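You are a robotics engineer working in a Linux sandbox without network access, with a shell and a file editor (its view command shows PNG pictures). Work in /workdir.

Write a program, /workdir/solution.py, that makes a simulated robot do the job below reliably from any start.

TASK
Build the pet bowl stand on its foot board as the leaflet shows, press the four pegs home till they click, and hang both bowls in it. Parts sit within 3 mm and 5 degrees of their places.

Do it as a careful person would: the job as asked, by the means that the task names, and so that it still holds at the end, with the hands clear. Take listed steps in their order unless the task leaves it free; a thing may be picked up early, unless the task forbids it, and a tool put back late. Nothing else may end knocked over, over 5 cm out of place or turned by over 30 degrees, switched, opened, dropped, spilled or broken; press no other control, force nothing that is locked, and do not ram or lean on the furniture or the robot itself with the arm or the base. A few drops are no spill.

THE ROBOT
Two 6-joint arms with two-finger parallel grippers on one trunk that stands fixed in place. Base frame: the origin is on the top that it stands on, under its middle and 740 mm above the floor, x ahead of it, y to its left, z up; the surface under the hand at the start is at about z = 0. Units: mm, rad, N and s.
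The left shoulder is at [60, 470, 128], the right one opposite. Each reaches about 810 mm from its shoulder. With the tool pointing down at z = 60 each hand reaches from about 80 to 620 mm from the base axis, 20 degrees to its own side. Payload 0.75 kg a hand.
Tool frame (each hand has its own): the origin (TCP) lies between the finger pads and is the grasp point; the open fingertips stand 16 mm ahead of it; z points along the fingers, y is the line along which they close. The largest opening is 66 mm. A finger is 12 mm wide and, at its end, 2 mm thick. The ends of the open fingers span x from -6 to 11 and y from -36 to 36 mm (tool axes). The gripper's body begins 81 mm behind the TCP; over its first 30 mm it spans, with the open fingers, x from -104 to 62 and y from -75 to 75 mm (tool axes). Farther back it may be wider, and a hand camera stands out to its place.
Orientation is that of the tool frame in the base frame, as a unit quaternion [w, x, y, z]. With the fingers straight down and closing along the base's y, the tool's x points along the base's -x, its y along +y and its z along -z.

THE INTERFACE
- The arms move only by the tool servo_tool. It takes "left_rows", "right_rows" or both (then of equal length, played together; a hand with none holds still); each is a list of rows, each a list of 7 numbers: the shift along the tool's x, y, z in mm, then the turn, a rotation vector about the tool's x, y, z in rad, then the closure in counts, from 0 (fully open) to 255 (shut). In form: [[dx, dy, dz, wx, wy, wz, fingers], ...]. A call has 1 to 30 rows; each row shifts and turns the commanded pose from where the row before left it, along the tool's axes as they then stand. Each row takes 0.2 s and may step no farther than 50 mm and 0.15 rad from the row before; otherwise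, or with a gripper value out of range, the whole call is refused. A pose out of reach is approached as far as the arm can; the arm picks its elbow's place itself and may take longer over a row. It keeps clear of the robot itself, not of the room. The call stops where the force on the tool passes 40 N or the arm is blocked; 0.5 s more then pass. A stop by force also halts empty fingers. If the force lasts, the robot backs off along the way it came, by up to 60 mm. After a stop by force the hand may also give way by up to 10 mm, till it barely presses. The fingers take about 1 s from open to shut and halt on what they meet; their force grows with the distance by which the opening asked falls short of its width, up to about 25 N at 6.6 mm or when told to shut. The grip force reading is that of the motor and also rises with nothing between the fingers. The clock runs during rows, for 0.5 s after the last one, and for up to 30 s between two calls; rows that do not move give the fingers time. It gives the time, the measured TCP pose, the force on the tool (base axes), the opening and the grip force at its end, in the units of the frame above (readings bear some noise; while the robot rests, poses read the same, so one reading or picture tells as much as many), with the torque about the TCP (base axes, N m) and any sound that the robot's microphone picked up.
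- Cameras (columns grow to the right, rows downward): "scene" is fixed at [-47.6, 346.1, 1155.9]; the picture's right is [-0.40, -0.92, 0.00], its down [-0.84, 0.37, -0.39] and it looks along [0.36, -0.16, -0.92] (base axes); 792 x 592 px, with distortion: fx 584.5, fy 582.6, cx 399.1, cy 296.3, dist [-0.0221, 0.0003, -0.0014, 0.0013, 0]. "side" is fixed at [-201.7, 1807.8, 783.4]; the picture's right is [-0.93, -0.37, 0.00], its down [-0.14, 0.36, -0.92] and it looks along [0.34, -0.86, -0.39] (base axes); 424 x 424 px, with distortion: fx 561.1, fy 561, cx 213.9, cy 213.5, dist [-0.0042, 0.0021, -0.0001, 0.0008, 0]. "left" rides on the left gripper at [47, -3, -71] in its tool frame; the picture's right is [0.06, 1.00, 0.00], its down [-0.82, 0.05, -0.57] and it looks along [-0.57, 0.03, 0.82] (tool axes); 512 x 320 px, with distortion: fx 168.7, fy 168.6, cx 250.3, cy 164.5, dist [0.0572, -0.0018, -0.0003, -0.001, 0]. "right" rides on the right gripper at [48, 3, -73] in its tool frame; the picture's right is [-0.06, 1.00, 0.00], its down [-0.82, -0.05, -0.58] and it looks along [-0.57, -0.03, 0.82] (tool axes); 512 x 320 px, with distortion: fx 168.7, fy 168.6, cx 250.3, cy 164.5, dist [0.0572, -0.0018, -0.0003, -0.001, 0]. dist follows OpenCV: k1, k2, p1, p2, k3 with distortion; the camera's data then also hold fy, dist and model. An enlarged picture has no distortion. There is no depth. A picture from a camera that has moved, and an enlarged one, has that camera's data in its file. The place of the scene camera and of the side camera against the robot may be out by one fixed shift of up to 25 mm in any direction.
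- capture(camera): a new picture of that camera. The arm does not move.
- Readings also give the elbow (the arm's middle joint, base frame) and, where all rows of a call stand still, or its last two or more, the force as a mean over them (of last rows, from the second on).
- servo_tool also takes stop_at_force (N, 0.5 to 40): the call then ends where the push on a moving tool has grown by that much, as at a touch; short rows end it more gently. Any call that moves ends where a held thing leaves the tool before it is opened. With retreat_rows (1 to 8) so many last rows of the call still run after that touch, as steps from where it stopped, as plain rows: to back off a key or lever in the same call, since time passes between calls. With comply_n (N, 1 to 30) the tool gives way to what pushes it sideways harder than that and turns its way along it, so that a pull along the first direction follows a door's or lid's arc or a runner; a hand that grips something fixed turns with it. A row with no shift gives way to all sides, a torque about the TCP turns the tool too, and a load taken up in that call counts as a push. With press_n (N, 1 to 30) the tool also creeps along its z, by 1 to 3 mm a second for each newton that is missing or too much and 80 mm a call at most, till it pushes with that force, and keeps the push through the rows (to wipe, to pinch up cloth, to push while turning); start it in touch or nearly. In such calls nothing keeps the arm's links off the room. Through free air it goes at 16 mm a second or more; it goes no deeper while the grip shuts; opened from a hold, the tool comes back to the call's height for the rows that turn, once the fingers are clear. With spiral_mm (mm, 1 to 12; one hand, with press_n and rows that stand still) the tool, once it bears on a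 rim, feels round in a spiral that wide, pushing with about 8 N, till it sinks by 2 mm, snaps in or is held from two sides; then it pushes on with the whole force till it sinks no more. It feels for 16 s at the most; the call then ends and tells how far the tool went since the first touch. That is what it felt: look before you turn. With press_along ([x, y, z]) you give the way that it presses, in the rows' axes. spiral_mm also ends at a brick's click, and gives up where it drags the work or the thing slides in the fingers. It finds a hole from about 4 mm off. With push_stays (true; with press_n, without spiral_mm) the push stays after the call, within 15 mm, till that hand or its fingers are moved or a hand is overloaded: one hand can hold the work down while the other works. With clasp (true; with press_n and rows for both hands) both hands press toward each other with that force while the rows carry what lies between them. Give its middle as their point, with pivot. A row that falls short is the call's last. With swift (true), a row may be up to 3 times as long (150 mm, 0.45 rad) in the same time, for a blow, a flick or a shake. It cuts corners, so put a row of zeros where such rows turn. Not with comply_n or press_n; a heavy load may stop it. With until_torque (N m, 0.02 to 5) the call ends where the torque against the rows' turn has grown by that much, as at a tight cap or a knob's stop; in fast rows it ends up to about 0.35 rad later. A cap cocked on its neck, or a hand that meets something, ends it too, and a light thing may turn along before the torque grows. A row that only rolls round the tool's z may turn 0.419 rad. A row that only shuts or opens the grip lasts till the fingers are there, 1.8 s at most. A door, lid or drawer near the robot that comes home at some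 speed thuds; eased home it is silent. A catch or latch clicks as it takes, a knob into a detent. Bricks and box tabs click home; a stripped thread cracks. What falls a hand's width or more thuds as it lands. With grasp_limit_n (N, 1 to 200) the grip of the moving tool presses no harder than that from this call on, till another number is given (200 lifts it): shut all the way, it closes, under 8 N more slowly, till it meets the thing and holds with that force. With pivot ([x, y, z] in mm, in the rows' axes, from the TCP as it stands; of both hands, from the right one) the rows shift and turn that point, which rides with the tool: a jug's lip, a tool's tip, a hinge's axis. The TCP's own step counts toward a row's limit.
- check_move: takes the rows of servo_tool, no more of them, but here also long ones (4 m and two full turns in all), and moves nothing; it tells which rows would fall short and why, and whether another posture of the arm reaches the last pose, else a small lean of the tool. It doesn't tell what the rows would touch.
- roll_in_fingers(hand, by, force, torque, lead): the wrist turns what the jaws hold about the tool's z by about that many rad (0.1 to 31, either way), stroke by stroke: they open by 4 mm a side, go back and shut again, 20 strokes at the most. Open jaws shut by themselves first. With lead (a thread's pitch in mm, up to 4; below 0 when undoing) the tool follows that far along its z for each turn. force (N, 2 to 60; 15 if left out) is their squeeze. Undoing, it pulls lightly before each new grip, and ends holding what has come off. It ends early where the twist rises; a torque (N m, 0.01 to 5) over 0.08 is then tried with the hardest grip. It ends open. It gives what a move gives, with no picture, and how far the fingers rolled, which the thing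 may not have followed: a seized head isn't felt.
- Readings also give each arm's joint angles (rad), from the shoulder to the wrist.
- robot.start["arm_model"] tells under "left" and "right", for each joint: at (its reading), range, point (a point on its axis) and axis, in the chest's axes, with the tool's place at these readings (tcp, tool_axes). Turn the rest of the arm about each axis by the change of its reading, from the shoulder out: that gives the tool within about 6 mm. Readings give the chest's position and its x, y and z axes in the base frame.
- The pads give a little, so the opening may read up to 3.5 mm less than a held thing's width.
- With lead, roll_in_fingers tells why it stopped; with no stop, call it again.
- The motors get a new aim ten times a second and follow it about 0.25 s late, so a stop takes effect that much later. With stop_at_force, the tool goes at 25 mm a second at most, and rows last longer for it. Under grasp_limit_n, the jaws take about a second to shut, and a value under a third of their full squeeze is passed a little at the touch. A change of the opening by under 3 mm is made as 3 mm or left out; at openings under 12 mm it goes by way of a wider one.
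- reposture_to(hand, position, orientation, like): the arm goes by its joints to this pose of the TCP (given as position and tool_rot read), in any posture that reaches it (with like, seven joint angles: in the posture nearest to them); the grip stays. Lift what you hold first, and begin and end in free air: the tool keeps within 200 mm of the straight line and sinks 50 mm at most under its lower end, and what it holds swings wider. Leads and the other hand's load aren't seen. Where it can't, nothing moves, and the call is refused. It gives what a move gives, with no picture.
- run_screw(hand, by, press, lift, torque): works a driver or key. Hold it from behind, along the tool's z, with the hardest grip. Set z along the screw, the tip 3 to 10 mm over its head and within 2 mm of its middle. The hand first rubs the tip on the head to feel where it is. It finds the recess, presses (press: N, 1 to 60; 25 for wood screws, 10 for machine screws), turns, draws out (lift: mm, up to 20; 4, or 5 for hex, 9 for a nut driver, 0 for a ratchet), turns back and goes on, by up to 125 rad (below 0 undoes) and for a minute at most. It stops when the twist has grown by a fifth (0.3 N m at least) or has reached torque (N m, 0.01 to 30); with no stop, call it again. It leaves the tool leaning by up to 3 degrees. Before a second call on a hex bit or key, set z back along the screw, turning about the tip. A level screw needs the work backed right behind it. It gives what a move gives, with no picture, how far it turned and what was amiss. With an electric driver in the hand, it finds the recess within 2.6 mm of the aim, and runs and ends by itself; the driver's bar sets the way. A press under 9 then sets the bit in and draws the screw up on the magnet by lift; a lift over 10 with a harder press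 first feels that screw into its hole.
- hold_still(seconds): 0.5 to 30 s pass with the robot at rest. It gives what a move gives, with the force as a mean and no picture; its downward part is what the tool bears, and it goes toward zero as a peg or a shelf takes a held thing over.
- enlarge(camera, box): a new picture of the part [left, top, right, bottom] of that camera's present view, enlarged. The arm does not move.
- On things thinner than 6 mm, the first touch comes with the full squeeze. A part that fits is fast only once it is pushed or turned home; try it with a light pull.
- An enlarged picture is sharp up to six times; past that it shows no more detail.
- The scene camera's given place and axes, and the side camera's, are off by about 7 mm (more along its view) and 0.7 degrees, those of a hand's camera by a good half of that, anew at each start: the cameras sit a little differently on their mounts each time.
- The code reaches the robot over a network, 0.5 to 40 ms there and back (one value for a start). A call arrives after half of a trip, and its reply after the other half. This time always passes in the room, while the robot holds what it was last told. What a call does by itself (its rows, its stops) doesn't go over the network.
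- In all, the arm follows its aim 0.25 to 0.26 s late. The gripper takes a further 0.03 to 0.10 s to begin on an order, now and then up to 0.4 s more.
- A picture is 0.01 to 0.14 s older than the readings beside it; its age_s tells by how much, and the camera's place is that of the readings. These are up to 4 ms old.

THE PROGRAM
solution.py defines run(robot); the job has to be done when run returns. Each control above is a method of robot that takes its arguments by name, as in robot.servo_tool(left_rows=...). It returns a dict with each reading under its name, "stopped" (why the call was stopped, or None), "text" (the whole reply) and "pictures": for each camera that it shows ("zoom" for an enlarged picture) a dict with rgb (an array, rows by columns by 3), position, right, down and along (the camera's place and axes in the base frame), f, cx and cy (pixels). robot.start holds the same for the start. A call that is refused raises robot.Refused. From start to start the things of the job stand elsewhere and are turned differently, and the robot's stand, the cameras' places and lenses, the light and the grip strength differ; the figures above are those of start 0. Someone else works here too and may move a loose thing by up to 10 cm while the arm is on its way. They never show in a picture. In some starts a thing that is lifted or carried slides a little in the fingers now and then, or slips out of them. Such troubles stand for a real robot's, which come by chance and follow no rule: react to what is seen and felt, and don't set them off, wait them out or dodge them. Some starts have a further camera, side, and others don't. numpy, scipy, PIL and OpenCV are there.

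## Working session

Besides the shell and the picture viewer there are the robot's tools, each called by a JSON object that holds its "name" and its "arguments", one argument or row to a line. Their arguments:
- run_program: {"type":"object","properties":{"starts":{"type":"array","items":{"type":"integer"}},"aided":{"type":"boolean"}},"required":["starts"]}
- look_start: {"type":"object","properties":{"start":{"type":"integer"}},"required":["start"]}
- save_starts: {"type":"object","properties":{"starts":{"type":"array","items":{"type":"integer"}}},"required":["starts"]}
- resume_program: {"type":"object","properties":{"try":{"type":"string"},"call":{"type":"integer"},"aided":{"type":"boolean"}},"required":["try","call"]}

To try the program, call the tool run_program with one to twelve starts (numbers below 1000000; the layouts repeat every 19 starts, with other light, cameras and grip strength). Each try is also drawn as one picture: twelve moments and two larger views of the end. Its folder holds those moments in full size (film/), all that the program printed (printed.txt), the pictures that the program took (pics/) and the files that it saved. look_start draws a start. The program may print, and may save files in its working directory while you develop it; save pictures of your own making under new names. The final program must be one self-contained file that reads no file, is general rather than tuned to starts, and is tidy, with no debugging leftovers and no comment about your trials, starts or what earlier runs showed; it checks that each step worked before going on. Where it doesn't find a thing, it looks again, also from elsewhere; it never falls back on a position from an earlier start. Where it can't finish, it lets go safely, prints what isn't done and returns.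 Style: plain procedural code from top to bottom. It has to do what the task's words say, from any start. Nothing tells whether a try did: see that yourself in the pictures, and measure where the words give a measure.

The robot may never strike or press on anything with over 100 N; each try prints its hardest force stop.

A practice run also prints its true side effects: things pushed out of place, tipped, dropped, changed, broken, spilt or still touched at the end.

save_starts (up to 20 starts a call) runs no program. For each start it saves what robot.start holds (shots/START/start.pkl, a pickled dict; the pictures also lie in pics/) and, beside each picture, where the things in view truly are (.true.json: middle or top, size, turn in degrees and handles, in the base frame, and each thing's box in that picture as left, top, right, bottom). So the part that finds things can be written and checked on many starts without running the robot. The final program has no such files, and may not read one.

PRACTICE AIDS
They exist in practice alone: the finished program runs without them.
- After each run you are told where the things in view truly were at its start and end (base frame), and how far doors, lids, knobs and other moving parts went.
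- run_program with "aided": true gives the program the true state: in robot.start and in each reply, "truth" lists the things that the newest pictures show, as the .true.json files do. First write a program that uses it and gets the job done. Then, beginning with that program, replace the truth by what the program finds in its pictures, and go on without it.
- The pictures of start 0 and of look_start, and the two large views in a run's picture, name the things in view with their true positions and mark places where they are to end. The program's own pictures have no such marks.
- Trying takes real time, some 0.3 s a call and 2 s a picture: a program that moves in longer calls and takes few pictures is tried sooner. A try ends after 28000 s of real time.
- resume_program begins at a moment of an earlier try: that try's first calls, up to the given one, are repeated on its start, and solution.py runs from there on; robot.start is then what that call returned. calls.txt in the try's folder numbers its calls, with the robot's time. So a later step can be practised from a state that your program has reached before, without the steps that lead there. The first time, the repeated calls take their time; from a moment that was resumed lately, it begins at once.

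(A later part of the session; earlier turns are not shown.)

View /workdir/runs/029_start9/film.png

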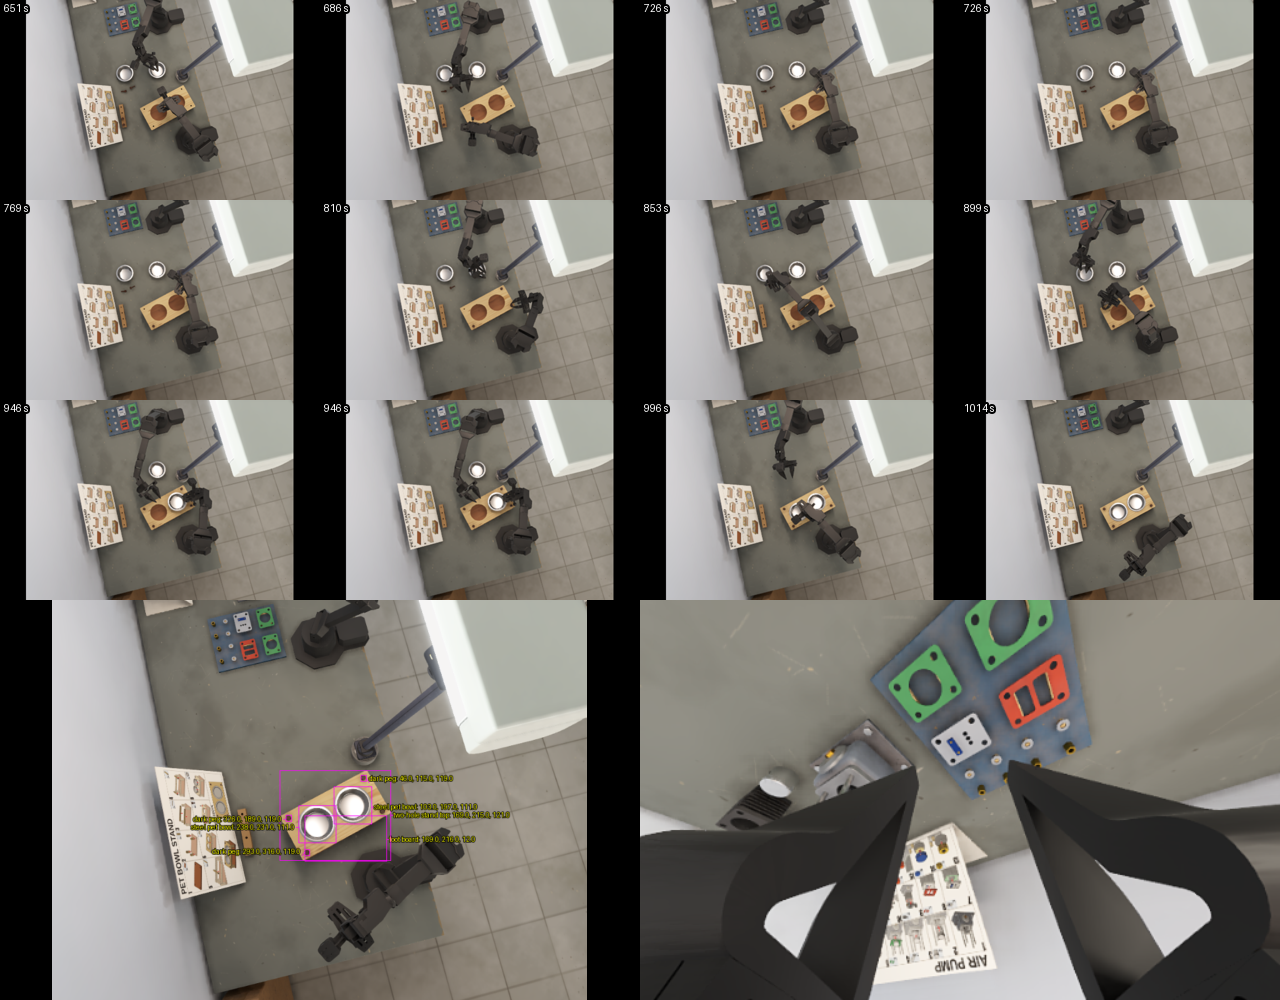

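```bash
cd /workdir; wc -l src/*.py; cat tmp/m.py; cat src/x_dev.py; cat tmp/dev.py
```

```text
   157 src/a_kin.py
    69 src/b_solid.py
   133 src/c_fit.py
   197 src/d_loc.py
   103 src/e_parts.py
   133 src/f_find.py
   207 src/g_belief.py
   239 src/h_move.py
   186 src/i_map.py
   301 src/j_plan.py
   509 src/k_skill.py
    63 src/l_run.py
    12 src/tools.py
    75 src/x_dev.py
  2384 total
def main(robot):
    if robot.start['t'] < 1: return job(robot)
    resume(robot, '024','028'); state['mishaps'].clear(); DEV['cap'] = 2
    build(); withdraw(RESTING)


# ================================================================ DEV ONLY
import pickle, time, os, sys, traceback, copy
np.set_printoptions(suppress=True, linewidth=200, precision=1)
DEV = dict(calls=[], n=0, out=None, t0=time.process_time(), w0=time.time())
def log(*a):
    if DEV['out'] is None: DEV['out'] = open('dbg.txt', 'w')
    print('%3d %5.0f' % (DEV['n'], state['reply']['t'] if state else 0), *a, file=DEV['out'], flush=True)
def tw(T):
    x = untwist(T); return np.r_[x[:3], np.degrees(x[3:])]
def sd(C):
    x = np.sqrt(np.abs(np.diag(C))); return np.r_[x[:3], np.degrees(x[3:])]
class Rec:
    def __init__(s, robot): s.r = robot; s.start = robot.start; s.Refused = robot.Refused
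    def __getattr__(s, k):
        def f(**kw):
            r = getattr(s.r, k)(**kw); DEV['n'] += 1
            DEV['calls'].append((k, kw, {a: b if a != 'pictures' else {c: {x: y for x, y in p.items() if x != 'rgb'} for c, p in b.items()} for a, b in r.items()}))
            if 'text' in r and not r.get('pictures'):
                head = [l for l in r['text'].split('\n') if not l.startswith(('t:', 'left', 'right', 'chest', 'stops so', 'truth'))]
                if head: log('REPLY', k, head)
            if r.get('truth'): DEV['truth'] = r['truth']
            return r
        return f
def overlay(view, shape, T, colour, walls=None):
    k = 2 if view['rgb'].shape[1] <= 512 else 1
    if 'dbg' not in view:
        view['dbg'] = cv2.resize(view['rgb'].clip(0, 255).astype(np.uint8), None, fx=k, fy=k); view['n'] = DEV['n']
    for u in edges_in_view(view, shape, T, walls)[3]:
        x, y = np.round((u + .5) * k - .5).astype(int); view["dbg"][y:y + 2, x:x + 2] = colour
    os.makedirs('dbg', exist_ok=True); cv2.imwrite('dbg/%03d.jpg' % view['n'], view['dbg'][..., ::-1], [cv2.IMWRITE_JPEG_QUALITY, 92, cv2.IMWRITE_JPEG_SAMPLING_FACTOR, cv2.IMWRITE_JPEG_SAMPLING_FACTOR_444])
_observe, _refine = observe, refine
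def refine(views, shape, T, prior, cov, walls=None, *a):
    r = _refine(views, shape, T, prior, cov, walls, *a); DEV['fit'] = (r, walls, shape); return r
def observe(view, name, *a, **k):
    DEV['fit'] = None; X, _, C = relative(name, view['frame']); T = locate(name); V = locate(view['frame'])
    ok = _observe(view, name, *a, **k)
    if DEV['fit']:
        (U, post, share), walls, shape = DEV['fit']; v = dict(view, T=V)
        if not ok: overlay(v, shape, T, (255, 0, 255), walls)
        overlay(v, shape, U, (0, 0, 255) if ok else (255, 0, 0), walls); view['dbg'], view['n'] = v['dbg'], v['n']
        DEV.setdefault('obs', []).append(dict(n=DEV['n'], name=name, frame=view['frame'], V=V, T=T, C=C, walls=walls, backdrop=view.get('backdrop'), ok=ok, U=U, share=share))
        log('   obs', view['frame'][:5], name, ok, '%.2f' % share, tw(inv(T) @ U), 'prior', sd(C))
    return ok
def checkpoint(tag):
    pickle.dump(({k: v for k, v in state.items() if k != 'robot'}, things, arms, DEV['n']), open('ck_%d.pkl' % DEV['n'], 'wb')); log('CHECKPOINT', tag)
def restore(robot, path):
    s, t, a, DEV['n'] = pickle.load(open(path, 'rb'))
    for d, e in ((state, s), (things, t), (arms, a)): d.clear(); d.update(e)
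    state['robot'] = robot; state.setdefault('clicks', 0); [things[n].setdefault('handled', 0) for n in parts()]
    if 'left_position' in robot.start: note_reply(robot.start)
def report():
    for n in parts(): log('  part', n, locate(n)[:3, 3], locate(n)[2, :3], things[n]['parent'], 'LOST' if things[n]['lost'] else '')
    for h in SIDE: log('  arm', h, np.degrees(arms[h]['offsets']), 'base', tw(inv(pose(SHOULDER[h])) @ things[h + ' base']['T'] @ pose(SHOULDER[h])), 'mount', tw(inv(arms[h]['mount']) @ things[h + ' camera']['T']), 'lag', (arms[h]['lag'] * 1e3).round().astype(int).tolist())
def traced(name):
    f = globals()[name]
    def g(*a, **k):
        t = time.process_time(); r = f(*a, **k)
        short = lambda x: x if isinstance(x, (str, bool, int, type(None))) else round(float(x), 1) if isinstance(x, (float, np.floating)) else bool(x) if isinstance(x, np.bool_) else '.'
        log(name, *[short(x) for x in a], '->', short(r), 'cpu %.1f' % (time.process_time() - t) if time.process_time() - t > .5 else ''); return r
    globals()[name] = g
job = run
def run(robot):
    robot = Rec(robot)
    try:
        main(robot)
    except Enough:
        pass
    except Exception:
        log(traceback.format_exc()); print(traceback.format_exc()[-600:])
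    finally:
        pickle.dump(DEV['calls'], open('calls.pkl', 'wb')); pickle.dump(DEV.get('obs', []), open('obs.pkl', 'wb'))
        if state: report(); checkpoint('end')
        print('seated', len(state.get('seated', ())) - 1, 'cpu %.0f wall %.0f' % (time.process_time() - DEV['t0'], time.time() - DEV['w0']))
for n in ('survey','look_for','calibrate','travel','settle_twin','close_in','take','slide','watch','insert','insert_rail','lay_on','pick','pass_on','put_down','place','grip','make_sure'): traced(n)
def where(hand=None):
    n=DEV.get('name'); i=DEV.get('seat')
    if n is None or i is None: return ''
    return (str(misfit(n,i)[::3 if 'bowl' in n else 1].round(1).tolist()).replace(',',''),tw(inv(seat_pose(i))@locate(n))[3:])+(('F',state['reply'][hand+'_contact_force']) if hand else ())
_settle,_dip,_bear,_feel,_slide,_lu,_lg,_fo,_ins,_press,_plan=settle,dip,bear_down,feel_in,slide,line_up,let_go,feet_out,inspect,press,plan
def settle(hand,T,point,within,*a):
    n=DEV['n']; m0=shortfall(hand,T,point); r=_settle(hand,T,point,within,*a); m=shortfall(hand,T,point)
    log('  settle',r,DEV['n']-n,np.r_[m0[:3],np.degrees(m0[3:])],'->',np.r_[m[:3],np.degrees(m[3:])]); return r
def dip(hand,point,d):
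    r=_dip(hand,point,d); log('  dip %.1f'%d,r or '',*where(hand)); return r
def bear_down(hand,T,point,f,*a):
    r=_bear(hand,T,point,f,*a); log('  bear',f,r,'short',shortfall(hand,T,point)[:3],'tilt %.0f'%tilt_of(T),'F',state['reply'][hand+'_contact_force']); return r
def feel_in(hand,*a):
    t=state['reply']['t']; r=_feel(hand,*a); log('  feel',*a,r,'%.1f s'%(state['reply']['t']-t),*where(hand)); return r
def slide(hand,*a,**k):
    r=_slide(hand,*a,**k)
    if k.get('free') is False and held(hand): log('  slid',r or '',*where(hand))
    return r
def line_up(hand,*a):
    r=_lu(hand,*a); log('  lined',a[-1][0].round(),'tilt %.0f'%tilt_of(locate(hand)),*where()); return r
def let_go(hand,*a):
    log('  letgo',*where(hand)); return _lg(hand,*a)
def feet_out(hand,*a):
    r=_fo(hand,*a); log('  out',r[0].astype(int),int(r[1]),*where()); return r
def inspect(hand,name,index):
    r=_ins(hand,name,index); log('  inspect',r,*where(),'sd',sd(relative(name,'board')[2])); return r
def press(hand,name,index):
    r=_press(hand,name,index); log('  pressed',r); return r
class Enough(Exception): pass
_next=next_step
def next_step():
    checkpoint('plan'); kind=kind_due()
    if sum(state['mishaps'].values())>DEV.get('cap',3) or kind==DEV.get('until'): raise Enough
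    t=time.process_time(); step=_next()
    if step is None: log('NO PLAN',kind); print('no plan',kind); return
    log('STEP',*[v for k,v in step.items() if k in ('do','hand','name','seat','chain','opening')],'%.1f'%step['cost'],'cpu %.0f'%(time.process_time()-t)); DEV['seat']=step.get('seat'); DEV['name']=held(step['hand'])
    return step
def stepper(k,f):
    def g(step):
        r=f(step)
        if k=='place' and not r: log('SEATED')
        if r and r!='turned otherwise': print(step.get('name') or DEV['name'],k,r[:40])
        return r
    return g
STEPS={k:stepper(k,f) for k,f in {'pick':pick,'pass':pass_on,'put down':put_down,'place':place}.items()}
def resume(robot,*runs):
    import glob
    best=[]
    for f in [f for run in runs for f in glob.glob('/workdir/runs/%s*/ck_*.pkl'%run)]:
        r=pickle.load(open(f,'rb'))[0]['reply']; dt=robot.start['t']-r['t']
        if -0.2<dt<60: best.append((0.02*dt+sum(np.abs(np.subtract(r[h+'_position'],robot.start.get(h+'_position',r[h+'_position']))).max() for h in SIDE),f))
    print('resume',min(best)); restore(robot,min(best)[1])
```

```bash
cd /workdir; cat src/k_skill.py src/l_run.py
```

```text
# ---------------------------------------------------------------- taking hold, passing on and letting go

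def in_grip(name, shift, turn):
    """A spread given along and about the axes of the tool that holds a part. What is held by a curved edge rolls as easily as it swings."""
    turn = (max(turn[:2]), *turn[1:]) if kind_of(name) in ('top', 'bowl') else turn
    return spread(things[name]['T'], shift, turn, pose(PINCH))


def sight(camera, name, slack):
    """Takes a close picture of a part, to correct where it and the things around it are."""
    view = take_picture(camera, corners_of(name, 20), 4)
    seen = recheck(view, name, slack)
    if seen and camera in SIDE:
        for other in nearby(camera, 3):
            if other != name:
                observe(view, other, least=0.7)
    return seen, view


def close_in(hand, name, grasp, opening):
    """Brings the open fingers round a part, looking on the way; tells what went wrong, if anything."""
    set_fingers(hand, opening)
    goal = solve(hand, backed(locate(name) @ grasp['T'], STANDOFF), None, 0.05)
    trouble = 'out of reach' if goal is None else travel(hand, goal)
    for distance in (22, 0):
        if trouble:
            return trouble
        seen, view = sight(hand, name, spread(locate(name), (12, 12, 2), (2, 2, 8)))
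        if seen is None:
            seen, view = sight('scene', name, spread(locate(name), (12, 12, 1), (1, 1, 8)))
        if seen is False:
            return 'not there'
        if seen and distance and 'twins' in SHAPES[kind_of(name)] and settle_twin(view, name):
            return 'turned otherwise'
        trouble = slide(hand, backed(locate(name) @ grasp['T'], distance + 2), 0.4 if distance else 0.15)
    if not trouble:
        sight(hand, name, doubt(3, 3))
        settle(hand, locate(name) @ grasp['T'], PINCH, (1.5, 1.2, 2.5, 2.5))
    return trouble


def take(hand, name, grasp):
    """Shuts the fingers on a part and lets it ride with the hand; tells if they met it."""
    if abs(grip(hand, 0) - grasp['width'] + 1.5) > 4.5:
        return False
    rehang(name, hand, 0)
    loosen(name, in_grip(name, (1, 4, 1), (4, 2, 4)))
    expect(name, hand, inv(grasp['T']), spread(inv(grasp['T']), (50, 0.4, 50), (0.7, 50, 1.2), pose(PINCH)))
    things[name]['width'] = arms[hand]['width']
    return True


def back_off(hand, distance=STANDOFF):
    """Draws the open hand back along its fingers."""
    for way in (distance, distance / 2):
        trouble = slide(hand, backed(locate(hand), way), 0.3)
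        if trouble != 'out of reach':
            return trouble
    return slide(hand, raised(locate(hand), 30), 0.3)


def still_held(hand):
    """Tells if the fingers still hold their part, and marks it lost if not."""
    name = held(hand)
    if arms[hand]['width'] > min(things[name]['width'] - 4, 0.5 * things[name]['width']):
        return True
    rehang(name, None, 0)
    things[name]['lost'] = True
    return False


def see_load(hand):
    """Looks at how a part sits in the fingers, in which it may have slid and swung."""
    name = held(hand)
    loosen(name, in_grip(name, (1.5, 0.1, 1.5), (0.1, 2, 0.3)))
    return sight(hand, name, in_grip(name, (7, 0.3, 7), (1, 12, 1)))[0]


def pick(step):
    hand, name = step['hand'], step['name']
    withdraw(RESTING, [OTHER[hand]])
    trouble = close_in(hand, name, step['grasp'], step['opening'])
    if trouble == 'not there':
        things[name]['lost'] = True
    if not trouble and not take(hand, name, step['grasp']):
        grip(hand, step['opening'])
        back_off(hand)
        loosen(name, spread(locate(name), (5, 5, 0.5), (0.5, 0.5, 8)))
        trouble = 'missed'
    if trouble:
        return trouble
    trouble = slide(hand, raised(locate(hand), 50), 0.3)
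    if not still_held(hand):
        return 'slipped out'
    see_load(hand)
    return trouble


def pass_on(step):
    giver, taker, name = step['hand'], OTHER[step['hand']], held(step['hand'])
    trouble = travel(giver, solve(giver, step['at'] @ inv(things[name]['T']), None, 0.03))
    if not still_held(giver):
        return 'slipped out'
    see_load(giver)
    opening = min(66, step['grasp']['width'] + 24)
    trouble = trouble or close_in(taker, name, step['grasp'], opening)
    if not trouble and not take(taker, name, step['grasp']):
        grip(taker, opening)
        trouble = 'missed'
    if trouble:
        if gap(locate(taker), locate(name) @ step['grasp']['T'])[0] < 40:
            back_off(taker)
        return trouble
    grip(giver, min(66, arms[giver]['width'] + 24))
    back_off(giver)
    withdraw(RESTING, [giver])
    if not still_held(taker):
        return 'slipped out'
    see_load(taker)
    return None


def let_go(hand, opening, parent):
    """Takes the push off a part, opens the fingers and backs off."""
    name, q = held(hand), arms[hand]['q']
    play({hand: [q + lag(hand, q, np.zeros(6))] * 2})
    rehang(name, parent, 0)
    grip(hand, opening)
    back_off(hand)
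    return name


def put_down(step):
    hand, name = step['hand'], held(step['hand'])
    withdraw(RESTING, [OTHER[hand]])
    tool_at = lambda height: raised(step['at'], height) @ inv(things[name]['T'])
    trouble = travel(hand, solve(hand, tool_at(45), None, 0.03))
    if not still_held(hand):
        return 'slipped out'
    see_load(hand)
    trouble = trouble or slide(hand, tool_at(4), 0.2)
    if trouble:
        return trouble
    settle(hand, tool_at(3), PINCH, (6, 1.5, 2, 10), 3)
    dip(hand, PINCH, locate(name)[2, 3] - step['at'][2, 3] + 1)
    let_go(hand, step['opening'], None)
    loosen(name, spread(locate(name), (2, 2, 2), (3, 3, 4)))
    rest = pose(locate(name)[:3, 3] * [1, 1, 0] + step['at'][2, 3] * EZ, step['at'][:3, :3])
    expect(name, None, rest, spread(rest, (1e3, 1e3, 0.3), (0.5, 0.5, 1e3)))
    if sight(hand, name, spread(rest, (10, 10, 1), (1, 1, 15)))[0] is False:
        things[name]['lost'] = True
    return None


# ---------------------------------------------------------------- fitting a part into its seat

def dip(hand, point, distance):
    """Lowers a point of the tool by the shoulder alone, so that the other joints stay stuck where they are."""
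    q = arms[hand]['q']
    start = ik(hand, arms[hand]['aim'], q)
    aim = start.copy()
    aim[1] = max(start[1] + 0.002, q[1] - distance / jacobian(hand, joints(hand), point)[2, 1] + lag(hand, q, np.ones(6))[1])
    return play({hand: [start + share * (aim - start) for share in (0.5, 0.8, 1, 1)]})


def bear_down(hand, T, point, force, rows=4):
    """Commands the tool to T and so much farther that, held up there, it pushes straight down with this force."""
    q, start = solve(hand, T, joints(hand), 0.0), ik(hand, arms[hand]['aim'], arms[hand]['q'])
    if q is None:
        return 'out of reach'
    J = jacobian(hand, q, point)
    ways = np.sign(np.linalg.solve(J, [0, 0, -1, 0, 0, 0]) * [0, 1, 1, 0, 1, 0])
    aim = q - arms[hand]['offsets'] + lag(hand, q, ways) - force * J[2] / STIFFNESS / 1000
    return play({hand: [start + (aim - start) * min(1.0, (k + 1) / rows) for k in range(rows + 1)]})


def push_of(hand):
    return state['reply'][hand + '_contact_force'][2]


def feet_of(kind):
    """The points of a part that have to find their way down."""
    x, _, z = SHAPES[kind]['half']
    level = {'top': CORNERS, 'bowl': [59 * R[:2, 0] for R in SPINS[::2]]}.get(kind, [(3 - x, 0), (x - 3, 0)] if 'rail' in kind else [(0, 0)])
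    return np.c_[level, np.full(len(level), -z)]


def misfit(name, index):
    """How far each foot of a part is from where it belongs, along the seat's axes."""
    return np.array([apply(inv(seat_pose(index, foot)) @ locate(name), foot) - foot for foot in feet_of(kind_of(name))])


def proud(name, index):
    return misfit(name, index)[:, 2]


def over_seat(name, index, height, aside=(0, 0), foot=None, rise=0.0):
    """The tool pose that holds a part so high above its seat; or one foot of a rail, with the other end higher by rise."""
    lean = np.eye(4) if foot is None else pose(foot, rot(EY * rise / (2 * foot[0]))) @ pose(-foot)
    return seat_pose(index, foot) @ pose((*aside, height)) @ lean @ inv(things[name]['T'])


def watch(hand, name, index, busy):
    """Takes an empty hand to where its camera sees a seat from the side, past the solids of the busy arm; tells if it could."""
    rng, seat, feet, lens = np.random.default_rng(0), seat_pose(index), feet_of(kind_of(name)), state['lens'][hand]
    walls, blinds = walls_of(room_bodies()), walls_of(room_bodies([name]) + busy)
    points = apply(seat, np.vstack([feet * [share, share, 1] + EZ * (SEATS[index]['depth'] + up) for share in (1, 0.6) for up in (3, 16)]))
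    target, mount, found, best = points.mean(0), things[hand + ' camera']['T'], [], None
    for turn, slope, distance, u, v in rng.uniform((-1.9, 0.3, 200, -1.0, -0.6), (1.9, 0.9, 600, 1.0, 0.2), (1500, 5)):
        back = unit(rot(EZ * turn) @ unit((SHOULDER[hand] - target) * [1, 1, 0]) + EZ * slope)
        eye = facing(target + back * distance, -back, rng.normal(size=3)) @ inv(facing((0, 0, 0), (u, v, 1), EY))
        q = solve(hand, eye @ inv(mount), None, 0.15)
        if q is not None:
            endwise = len(feet) == 2 and (back @ seat[:3, 0]) ** 2
            found.append((distance / 300 + 2 * endwise + 0.3 * u * u + strain(q) + 0.3 * np.abs(q - joints(hand)).max(), q, eye))
    for cost, q, eye in sorted(found, key=lambda f: f[0])[:80]:
        if best is None or cost < best[0]:
            own = walls_of(hand_bodies(eye @ inv(mount), arms[hand]['width'])[:8], 3)
            seen = in_picture(lens, project(dict(lens, T=eye), points), 20) & ~screened(np.concatenate([blinds, own]), points, eye[:3, 3])
            cost += 4 * (1 - seen.mean())
            if seen.mean() > 0.4 and (best is None or cost < best[0]) and room_at(hand, q, walls) > 35 and room_at(hand, q, walls_of(busy), enough=70) >= 70:
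                best = cost, q
    return best is not None and not travel(hand, best[1])


def dragged(other, name):
    """Tells if a held rail reaches into another part, which then gives way to it."""
    return things[name]['parent'] in SIDE and 'rail' in kind_of(name) and clearance(part_bodies(name), walls_of(part_bodies(other))) < -1


def see_fit(name, index, cameras):
    """Looks at a part and its seat together, with each camera that faces them.

    Tells if the part was seen, and what share of the looks at the stand found it in its place."""
    mouth = [apply(locate('board'), p) + EZ * (SEATS[index]['depth'] - SHAPES[kind_of(name)]['half'][2]) for _, p in SEATS[index]['mates']]
    points = np.vstack([corners_of(name, 5)] + [np.array(mouth) + 25 * way * e for way in (1, -1) for e in (EX, EY)])
    mates, verdicts = [state['seated'][m] for m, _ in SEATS[index]['mates']], []
    for camera, most in cameras:
        lens, ahead = state['lens'][camera], apply(inv(locate(camera + ' camera')), points)
        if camera in SIDE and (in_picture(lens, pixels(lens, ahead)) & (np.linalg.norm(ahead, axis=1) < 750)).mean() < 0.2:
            continue
        view = take_picture(camera, points, most)
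        for other in dict.fromkeys(['board'] + mates + [name] + nearby(camera, 3) * (most == 1)):
            if other in ('board', name) or not dragged(other, name):
                verdicts.append((other, observe(view, other, least=0.65)))
    stand = [seen for other, seen in verdicts if seen is not None and other in state['seated'].values()]
    return (name, True) in verdicts, np.mean(stand or [1])


def reseat(index):
    """Forgets all about a built-in part but that it is in its seat, with the play that it has there."""
    seat, name = SEATS[index], state['seated'][index]
    if seat['kind'] == 'leg':
        hang(name, 'board', seat['T'].copy(), spread(seat['T'], (0.35, 0.35, 0.15), (0.7, 0.7, 0.8), seat['T'] @ pose(-45 * EZ)))
    elif seat['kind'] == 'top':
        loosen(name, doubt((0.8, 0.8, 0.1), (0.05, 0.05, 0.3)))
    else:
        turn = np.degrees(1 / np.array(SHAPES[seat['kind']]['half']))
        hang(name, 'board', seat['T'].copy(), doubt((1.2, 1.2, 0.2), (0.2 * turn[1], 0.2 * turn[0], min(turn[0], 1.0))))


def shaken(hand, index, shift):
    """Allows for what a touch may have moved."""
    loosen(hand, WOBBLE)
    loosen('board', spread(locate('board'), (shift, shift, 0), (0, 0, shift / 3)))
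    for mate in {m for m, _ in SEATS[index]['mates']} - {0}:
        reseat(mate)


def feel_in(hand, width, force):
    """Presses straight down and feels round for the opening, then takes the push off."""
    row = [0, 0, 0, 0, 0, 0, arms[hand]['closure']]
    note_reply(state['robot'].servo_tool(**{hand + '_rows': [row] * 2}, press_n=force, spiral_mm=width,
                                         press_along=(-locate(hand)[2, :3]).tolist()))
    reset_command(hand)


def line_up(hand, name, index, goal, foot):
    """Holds a foot of a part just above where goal() puts it, so that a dip brings it there; tells if it could."""
    length = SHAPES[kind_of(name)]['half'][0]
    within = (0.6, 1.3, min(1.5, np.degrees(1.5 / length)), min(1.5, np.degrees(1.0 / length)))
    for cameras in ([(OTHER[hand], 6), (hand, 1), ('scene', 6)], [(OTHER[hand], 6), (hand, 4)]):
        see_fit(name, index, cameras)
        q, point = solve(hand, goal(), joints(hand), 0.0), apply(things[name]['T'], foot)
        if q is None:
            return False
        q[1] -= 3.5 / max(120, -jacobian(hand, q, point)[2, 1])
        settle(hand, things[hand + ' base']['T'] @ fk(hand, q) @ things[hand]['T'], point, within)
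    return True


def held_up(hand, name, index):
    """After a move down, tells which feet have been held up, so that they swung in the fingers: all, if the part is out of sight."""
    before = proud(name, index)
    for slip, turn in ((0.7, 4), (3, 10)):
        loosen(name, in_grip(name, (slip, 0.1, slip), (0.1, turn, 0.3)))
        if see_fit(name, index, [(OTHER[hand], 6), (hand, 1)])[0]:
            swing = proud(name, index) - before
            return swing - swing.mean() > 1.5
    return np.ones(len(before), bool)


def feet_out(hand, name, index):
    """After a move down, tells which feet have not gone in, and if one is stuck."""
    stuck = held_up(hand, name, index)
    return proud(name, index) > SEATS[index]['depth'] - np.where(stuck, 6, 2.6), stuck.any()


def lower(hand, name, index, height):
    """Lets a part down in its seat, step by step, till it is at a height or sinks no more; tells which feet are out."""
    stalls, out = 0, np.zeros(len(proud(name, index)), bool)
    while stalls < 3 and not out.any() and proud(name, index).mean() > height + 1.0:
        before = proud(name, index).mean()
        if slide(hand, over_seat(name, index, max(height - 1 - stalls, before - 9)), 0.1, free=False):
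            break
        pushes = push_of(hand) > 12
        out, stuck = feet_out(hand, name, index)
        stalls += (proud(name, index).mean() > before - 1) + 2 * pushes + 3 * stuck
    return out


def insert(hand, name, index):
    """From above its seat, lines a leg or a peg up and lowers it in; tells what went wrong, if anything."""
    kind, depth, height = kind_of(name), SEATS[index]['depth'], LET_GO_ABOVE.get(kind_of(name), 0)
    foot = feet_of(kind)[0]
    for attempt in range(8):
        aside = (rot(EZ * (2.4 * attempt + len(state['mishaps']))) @ EX)[:2] * 0.6 * np.sqrt(max(0, attempt - 1))
        trouble = slide(hand, over_seat(name, index, depth + 6, aside), 0.15, free=not attempt)
        if not still_held(hand):
            return 'slipped out'
        if trouble or not line_up(hand, name, index, lambda: over_seat(name, index, depth, aside), foot):
            return trouble or 'out of reach'
        point = apply(things[name]['T'], foot)
        for _ in range(2):
            if proud(name, index)[0] > depth - 2.8:
                dip(hand, point, proud(name, index)[0] - depth + 4.5)
        if feet_out(hand, name, index)[0].any() and kind == 'leg':
            feel_in(hand, 5, 6)
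            if not still_held(hand):
                return 'slipped out'
            shaken(hand, index, 2)
            see_load(hand)
            see_fit(name, index, [(OTHER[hand], 6), (hand, 1), ('scene', 6)])
        if proud(name, index)[0] < depth - 2.6:
            lower(hand, name, index, height)
            if proud(name, index)[0] < (depth - 9 if kind == 'peg' else 5):
                return None
        shaken(hand, index, 0.5)
    return 'does not go in'


def insert_rail(hand, name, index):
    """Puts a rail into its two slots aslant, one end after the other, each with its shoulder held clear.

    A dip lowers the end farther from the arm's shoulder more, so that end waits higher and goes in last."""
    depth, feet = SEATS[index]['depth'], feet_of(kind_of(name))
    out, misses, clear = np.ones(2, bool), [0, 0], 1.2 if kind_of(name) == 'cross rail' else 1.7
    for _ in range(14):
        levers = np.maximum(120, [-jacobian(hand, joints(hand), apply(things[name]['T'], foot))[2, 1] for foot in feet])
        out |= levers > 1.5 * levers[out].min()
        end = levers.argmin() if out.all() else out.argmax()
        ratio = levers[1 - end] / levers[end]
        rise = 3.5 + 5.5 * ratio if out.all() else -max(9, 4 + 4.8 * ratio)
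        aside = -np.sign(feet[end, 0]) * clear, (0, 0.6, -0.6, 1.4, -1.4, 0, 2.3, -2.3)[misses[end] % 8]
        goal = lambda height=depth: over_seat(name, index, height, aside, feet[end], rise)
        trouble = 'swung in the fingers' if tilt_of(goal()) > 55 else slide(hand, goal(depth + 4), 0.15, free=False)
        if not still_held(hand):
            return 'slipped out'
        if trouble or not line_up(hand, name, index, goal, feet[end]):
            return trouble or 'out of reach'
        for _ in range(2):
            if proud(name, index)[end] > depth - 3.5 and push_of(hand) < 10:
                dip(hand, apply(things[name]['T'], feet[end]), proud(name, index)[end] - depth + 5)
        out = feet_out(hand, name, index)[0]
        misses[end] += out[end]
        if not out.any():
            out = lower(hand, name, index, 2)
            if not out.any():
                return None
        if out[end]:
            shaken(hand, index, 0.3)
    return 'does not go in'


def lay_on(hand, name, index):
    """Lines the top or a bowl up just above where it is to rest, and lets it down."""
    height, feet = LET_GO_ABOVE.get(kind_of(name), 0), feet_of(kind_of(name))
    for attempt in range(3):
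        trouble = slide(hand, over_seat(name, index, height + 6), 0.15, free=not attempt)
        if not still_held(hand):
            return 'slipped out'
        if trouble or not line_up(hand, name, index, lambda: over_seat(name, index, height + 0.5), feet.mean(0)):
            return trouble or 'out of reach'
        if proud(name, index).min() > height + 1:
            dip(hand, apply(things[name]['T'], feet.mean(0)), proud(name, index).min() - height - 0.3)
        if (np.abs(misfit(name, index)[:, :2]) < 0.7 * LEEWAY[kind_of(name)]).all():
            break
    return None


def pressing_pose(hand, target):
    """The best posture, with its cost, in which a hand's shut fingertips stand on a point; they lean only as far as the reach needs."""
    out, walls, found = unit((target - SHOULDER[hand]) * [1, 1, 0]), walls_of(room_bodies()), []
    for lean, roll in itertools.product((0, 8, 16, 24, 31, 38), range(0, 360, 45)):
        T = facing(target, out * np.tan(np.radians(lean)) - EZ, np.cross(EZ, out)) @ turned(EZ, roll)
        tip = FINGERTIP - EX * np.clip(30 * T[2, 0], -3.5, 3.5)
        low, high = (solve(hand, raised(T @ pose(-tip), up)) for up in (0, 40))
        if low is not None and high is not None:
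            found.append(((lean / 25) ** 2 + strain(high) + 0.1 * np.abs(high - joints(hand)).max(), hand, T @ pose(-tip), tip))
    clear = (f for f in sorted(found, key=lambda f: f[0]) if room_at(hand, solve(hand, raised(f[2], 8)), walls, 0) > 4)
    return next(clear, (np.inf, None, None, None))


def press(hand, name, index):
    """Presses straight down on the highest foot of a part with shut fingertips, harder each time, till it is home; tells which hand did it."""
    kind, end = kind_of(name), proud(name, index).argmax()
    x, y, z = feet_of(kind)[end]
    point = np.array((10, -10, -z) if kind == 'leg' else (x - 20 * np.sign(x) * ('rail' in kind), y, -z))
    aimed = apply(locate(name), point)
    _, presser, T, tip = min((pressing_pose(h, aimed) for h in SIDE), key=lambda option: option[0] + 0.4 * (option[1] != hand))
    if presser is None:
        return hand
    if room_at(presser, solve(presser, T), walls_of(arm_bodies(OTHER[presser])), 0, enough=70) < 70:
        withdraw(RESTING, [OTHER[presser]])
    goal = lambda height: pose(apply(locate(name), point) - aimed + EZ * height) @ T
    if travel(presser, solve(presser, raised(T, 40))):
        return hand
    see_fit(name, index, [(presser, 1)])
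    grip(presser, 0)
    if not slide(presser, goal(6), 0.15):
        see_fit(name, index, [(presser, 1)])
        settle(presser, goal(3), tip, (1.0, 1.5, 3, 10))
        dip(presser, tip, 4)
        for force in PUSHES[kind]:
            if bear_down(presser, goal(-proud(name, index)[end]), tip, force) or state['clicks']:
                break
    slide(presser, raised(locate(presser), 45), 0.2, free=False)
    grip(presser, 66)
    return presser


def inspect(hand, name, index):
    """With the hand off it, finds how a part has come to rest in its seat; tells if it showed there."""
    half, depth, high = np.array(SHAPES[kind_of(name)]['half'][1::-1]), SEATS[index]['depth'], max(0, proud(name, index).mean())
    shaken(hand, index, 0.7)
    likely = (2, 2, 4) if kind_of(name) == 'bowl' else (1, 0.7 * high, 1 + 0.6 * high)
    for play, height, fall in (likely, (likely[0] + 2, depth / 2, 2 + depth / 3)):
        if depth:
            hang(name, 'board', inv(locate('board')) @ raised(seat_pose(index), height), 0)
        loosen(name, doubt((play, play, fall), np.minimum(np.degrees(np.r_[fall / half, play / half[1]]), (1.5 * play, 5 * play, 2 * play))))
        seen = see_fit(name, index, [(OTHER[hand], 6), (hand, 1), ('scene', 6)])[0]
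        cov = relative(name, 'board')[2]
        if (not seen or np.sqrt(cov[2, 2] + cov[4, 4] * half[1] ** 2) > 0.9) and watch(hand, name, index, arm_bodies(OTHER[hand])):
            seen |= see_fit(name, index, [(hand, 1), (hand, 6)])[0]
        if seen:
            return True
    return False


def make_sure(hand, name, index):
    """Checks a part that has been let go in its seat, and presses it home if it stands proud; tells what is wrong, if anything."""
    kind = kind_of(name)
    for attempt in range(4):
        if not inspect(hand, name, index):
            things[name]['lost'] = True
            return 'not in its seat'
        off, high = np.abs(misfit(name, index)[:, :2]).max(0), proud(name, index).max()
        if (off - 0.2 * high > LEEWAY[kind]).any() or high > max(SEATS[index]['depth'] - 3, 4):
            return 'beside its seat'
        if kind not in PUSHES or (high < 1.5 and (kind != 'peg' or attempt)):
            return None
        hand = press(hand, name, index)
        if kind == 'peg' and state['clicks']:
            return None
    return 'does not go home'


def place(step):
    hand, index, name = step['hand'], step['seat'], held(step['hand'])
    kind, depth = kind_of(name), SEATS[index]['depth']
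    state['clicks'] = 0
    turn_frame(name, step['turn'])
    withdraw(RESTING, [OTHER[hand]])
    trouble = travel(hand, solve(hand, over_seat(name, index, depth + 30), None, 0.03))
    if not still_held(hand):
        return 'slipped out'
    if trouble:
        return trouble
    see_load(hand)
    low = solve(hand, over_seat(name, index, depth / 2), joints(hand), 0.0)
    watch(OTHER[hand], name, index, arm_bodies(hand, low) + arm_bodies(hand))
    if see_fit(name, index, [(hand, 1), ('scene', 6), (OTHER[hand], 1)])[1] < 0.3 and step['blame'] not in state['mishaps']:
        return 'the stand is not where it was'
    trouble = (insert_rail if 'rail' in kind else insert if kind in ('leg', 'peg') else lay_on)(hand, name, index)
    if trouble:
        if held(hand):
            slide(hand, raised(locate(hand), depth + 25 - proud(name, index).min()), 0.15, free=False)
            shaken(hand, index, 1)
        return trouble
    let_go(hand, step['opening'], 'board')
    trouble = make_sure(hand, name, index)
    if trouble:
        rehang(name, None, 0)
    else:
        state['seated'][index] = name
        reseat(index)
    return trouble


# ---------------------------------------------------------------- the job

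STEPS = {'pick': pick, 'pass': pass_on, 'put down': put_down, 'place': place}


def look_for(kinds):
    """Searches the bench till no part of these kinds is missing, with the arms out of the way to one side and then to others."""
    for posture in (PARKED, RESTING, RESTING + [0.9, 0, 0, 0, 0, 0]):
        view = survey(posture)
        for level in {locate(name)[2, 3] + SHAPES[name]['half'][2] for name in parts('board', 'top') if not things[name]['lost']}:
            for kind in set(kinds) - {'board'}:
                gather(view, [kind], level)
        if not any(map(missing, kinds)):
            return


def kind_due():
    return next((seat['kind'] for index, seat in enumerate(SEATS) if index not in state['seated']), None)


def next_step():
    """Plans for the part in hand, else for one that the stand would hem in, else for those whose turn it is."""
    in_hand = [held(hand) for hand in SIDE if held(hand)]
    early = [name for name in loose_parts('long rail', 'end rail', 'cross rail', 'peg', 'bowl')
             if not in_hand and len(state['seated']) == 1 and things[name]['handled'] < 2 and hemmed_in(name)]
    for names in [in_hand] if in_hand else [[name] for name in early] + [loose_parts(kind_due())]:
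        for squeeze in (0, 3, 6) if names else ():
            step = plan(names, squeeze)
            if step:
                return step
    return None


def build():
    """Fills the seats in the leaflet's order, planning each step afresh from what is known."""
    searches = 0
    while kind_due() and sum(state['mishaps'].values()) < 12 and searches < 3:
        step = next_step()
        if step is None:
            look_for([kind_due()])
            searches += 1
            continue
        name = step.get('name') or held(step['hand'])
        trouble = STEPS[step['do']](step)
        things[name]['handled'] += step['do'] in ('pass', 'put down')
        if trouble and trouble != 'turned otherwise':
            state['mishaps'][step['blame']] = shunned(*step['blame']) + 0.5
        if things[name]['lost']:
            look_for([kind_of(name)])
        elif trouble and step['do'] == 'place':
            survey()
        searches = 0


def run(robot):
    begin(robot)
    look_for(list(SHAPES))
    calibrate('left')
    calibrate('right')
    build()
    withdraw(RESTING)
```

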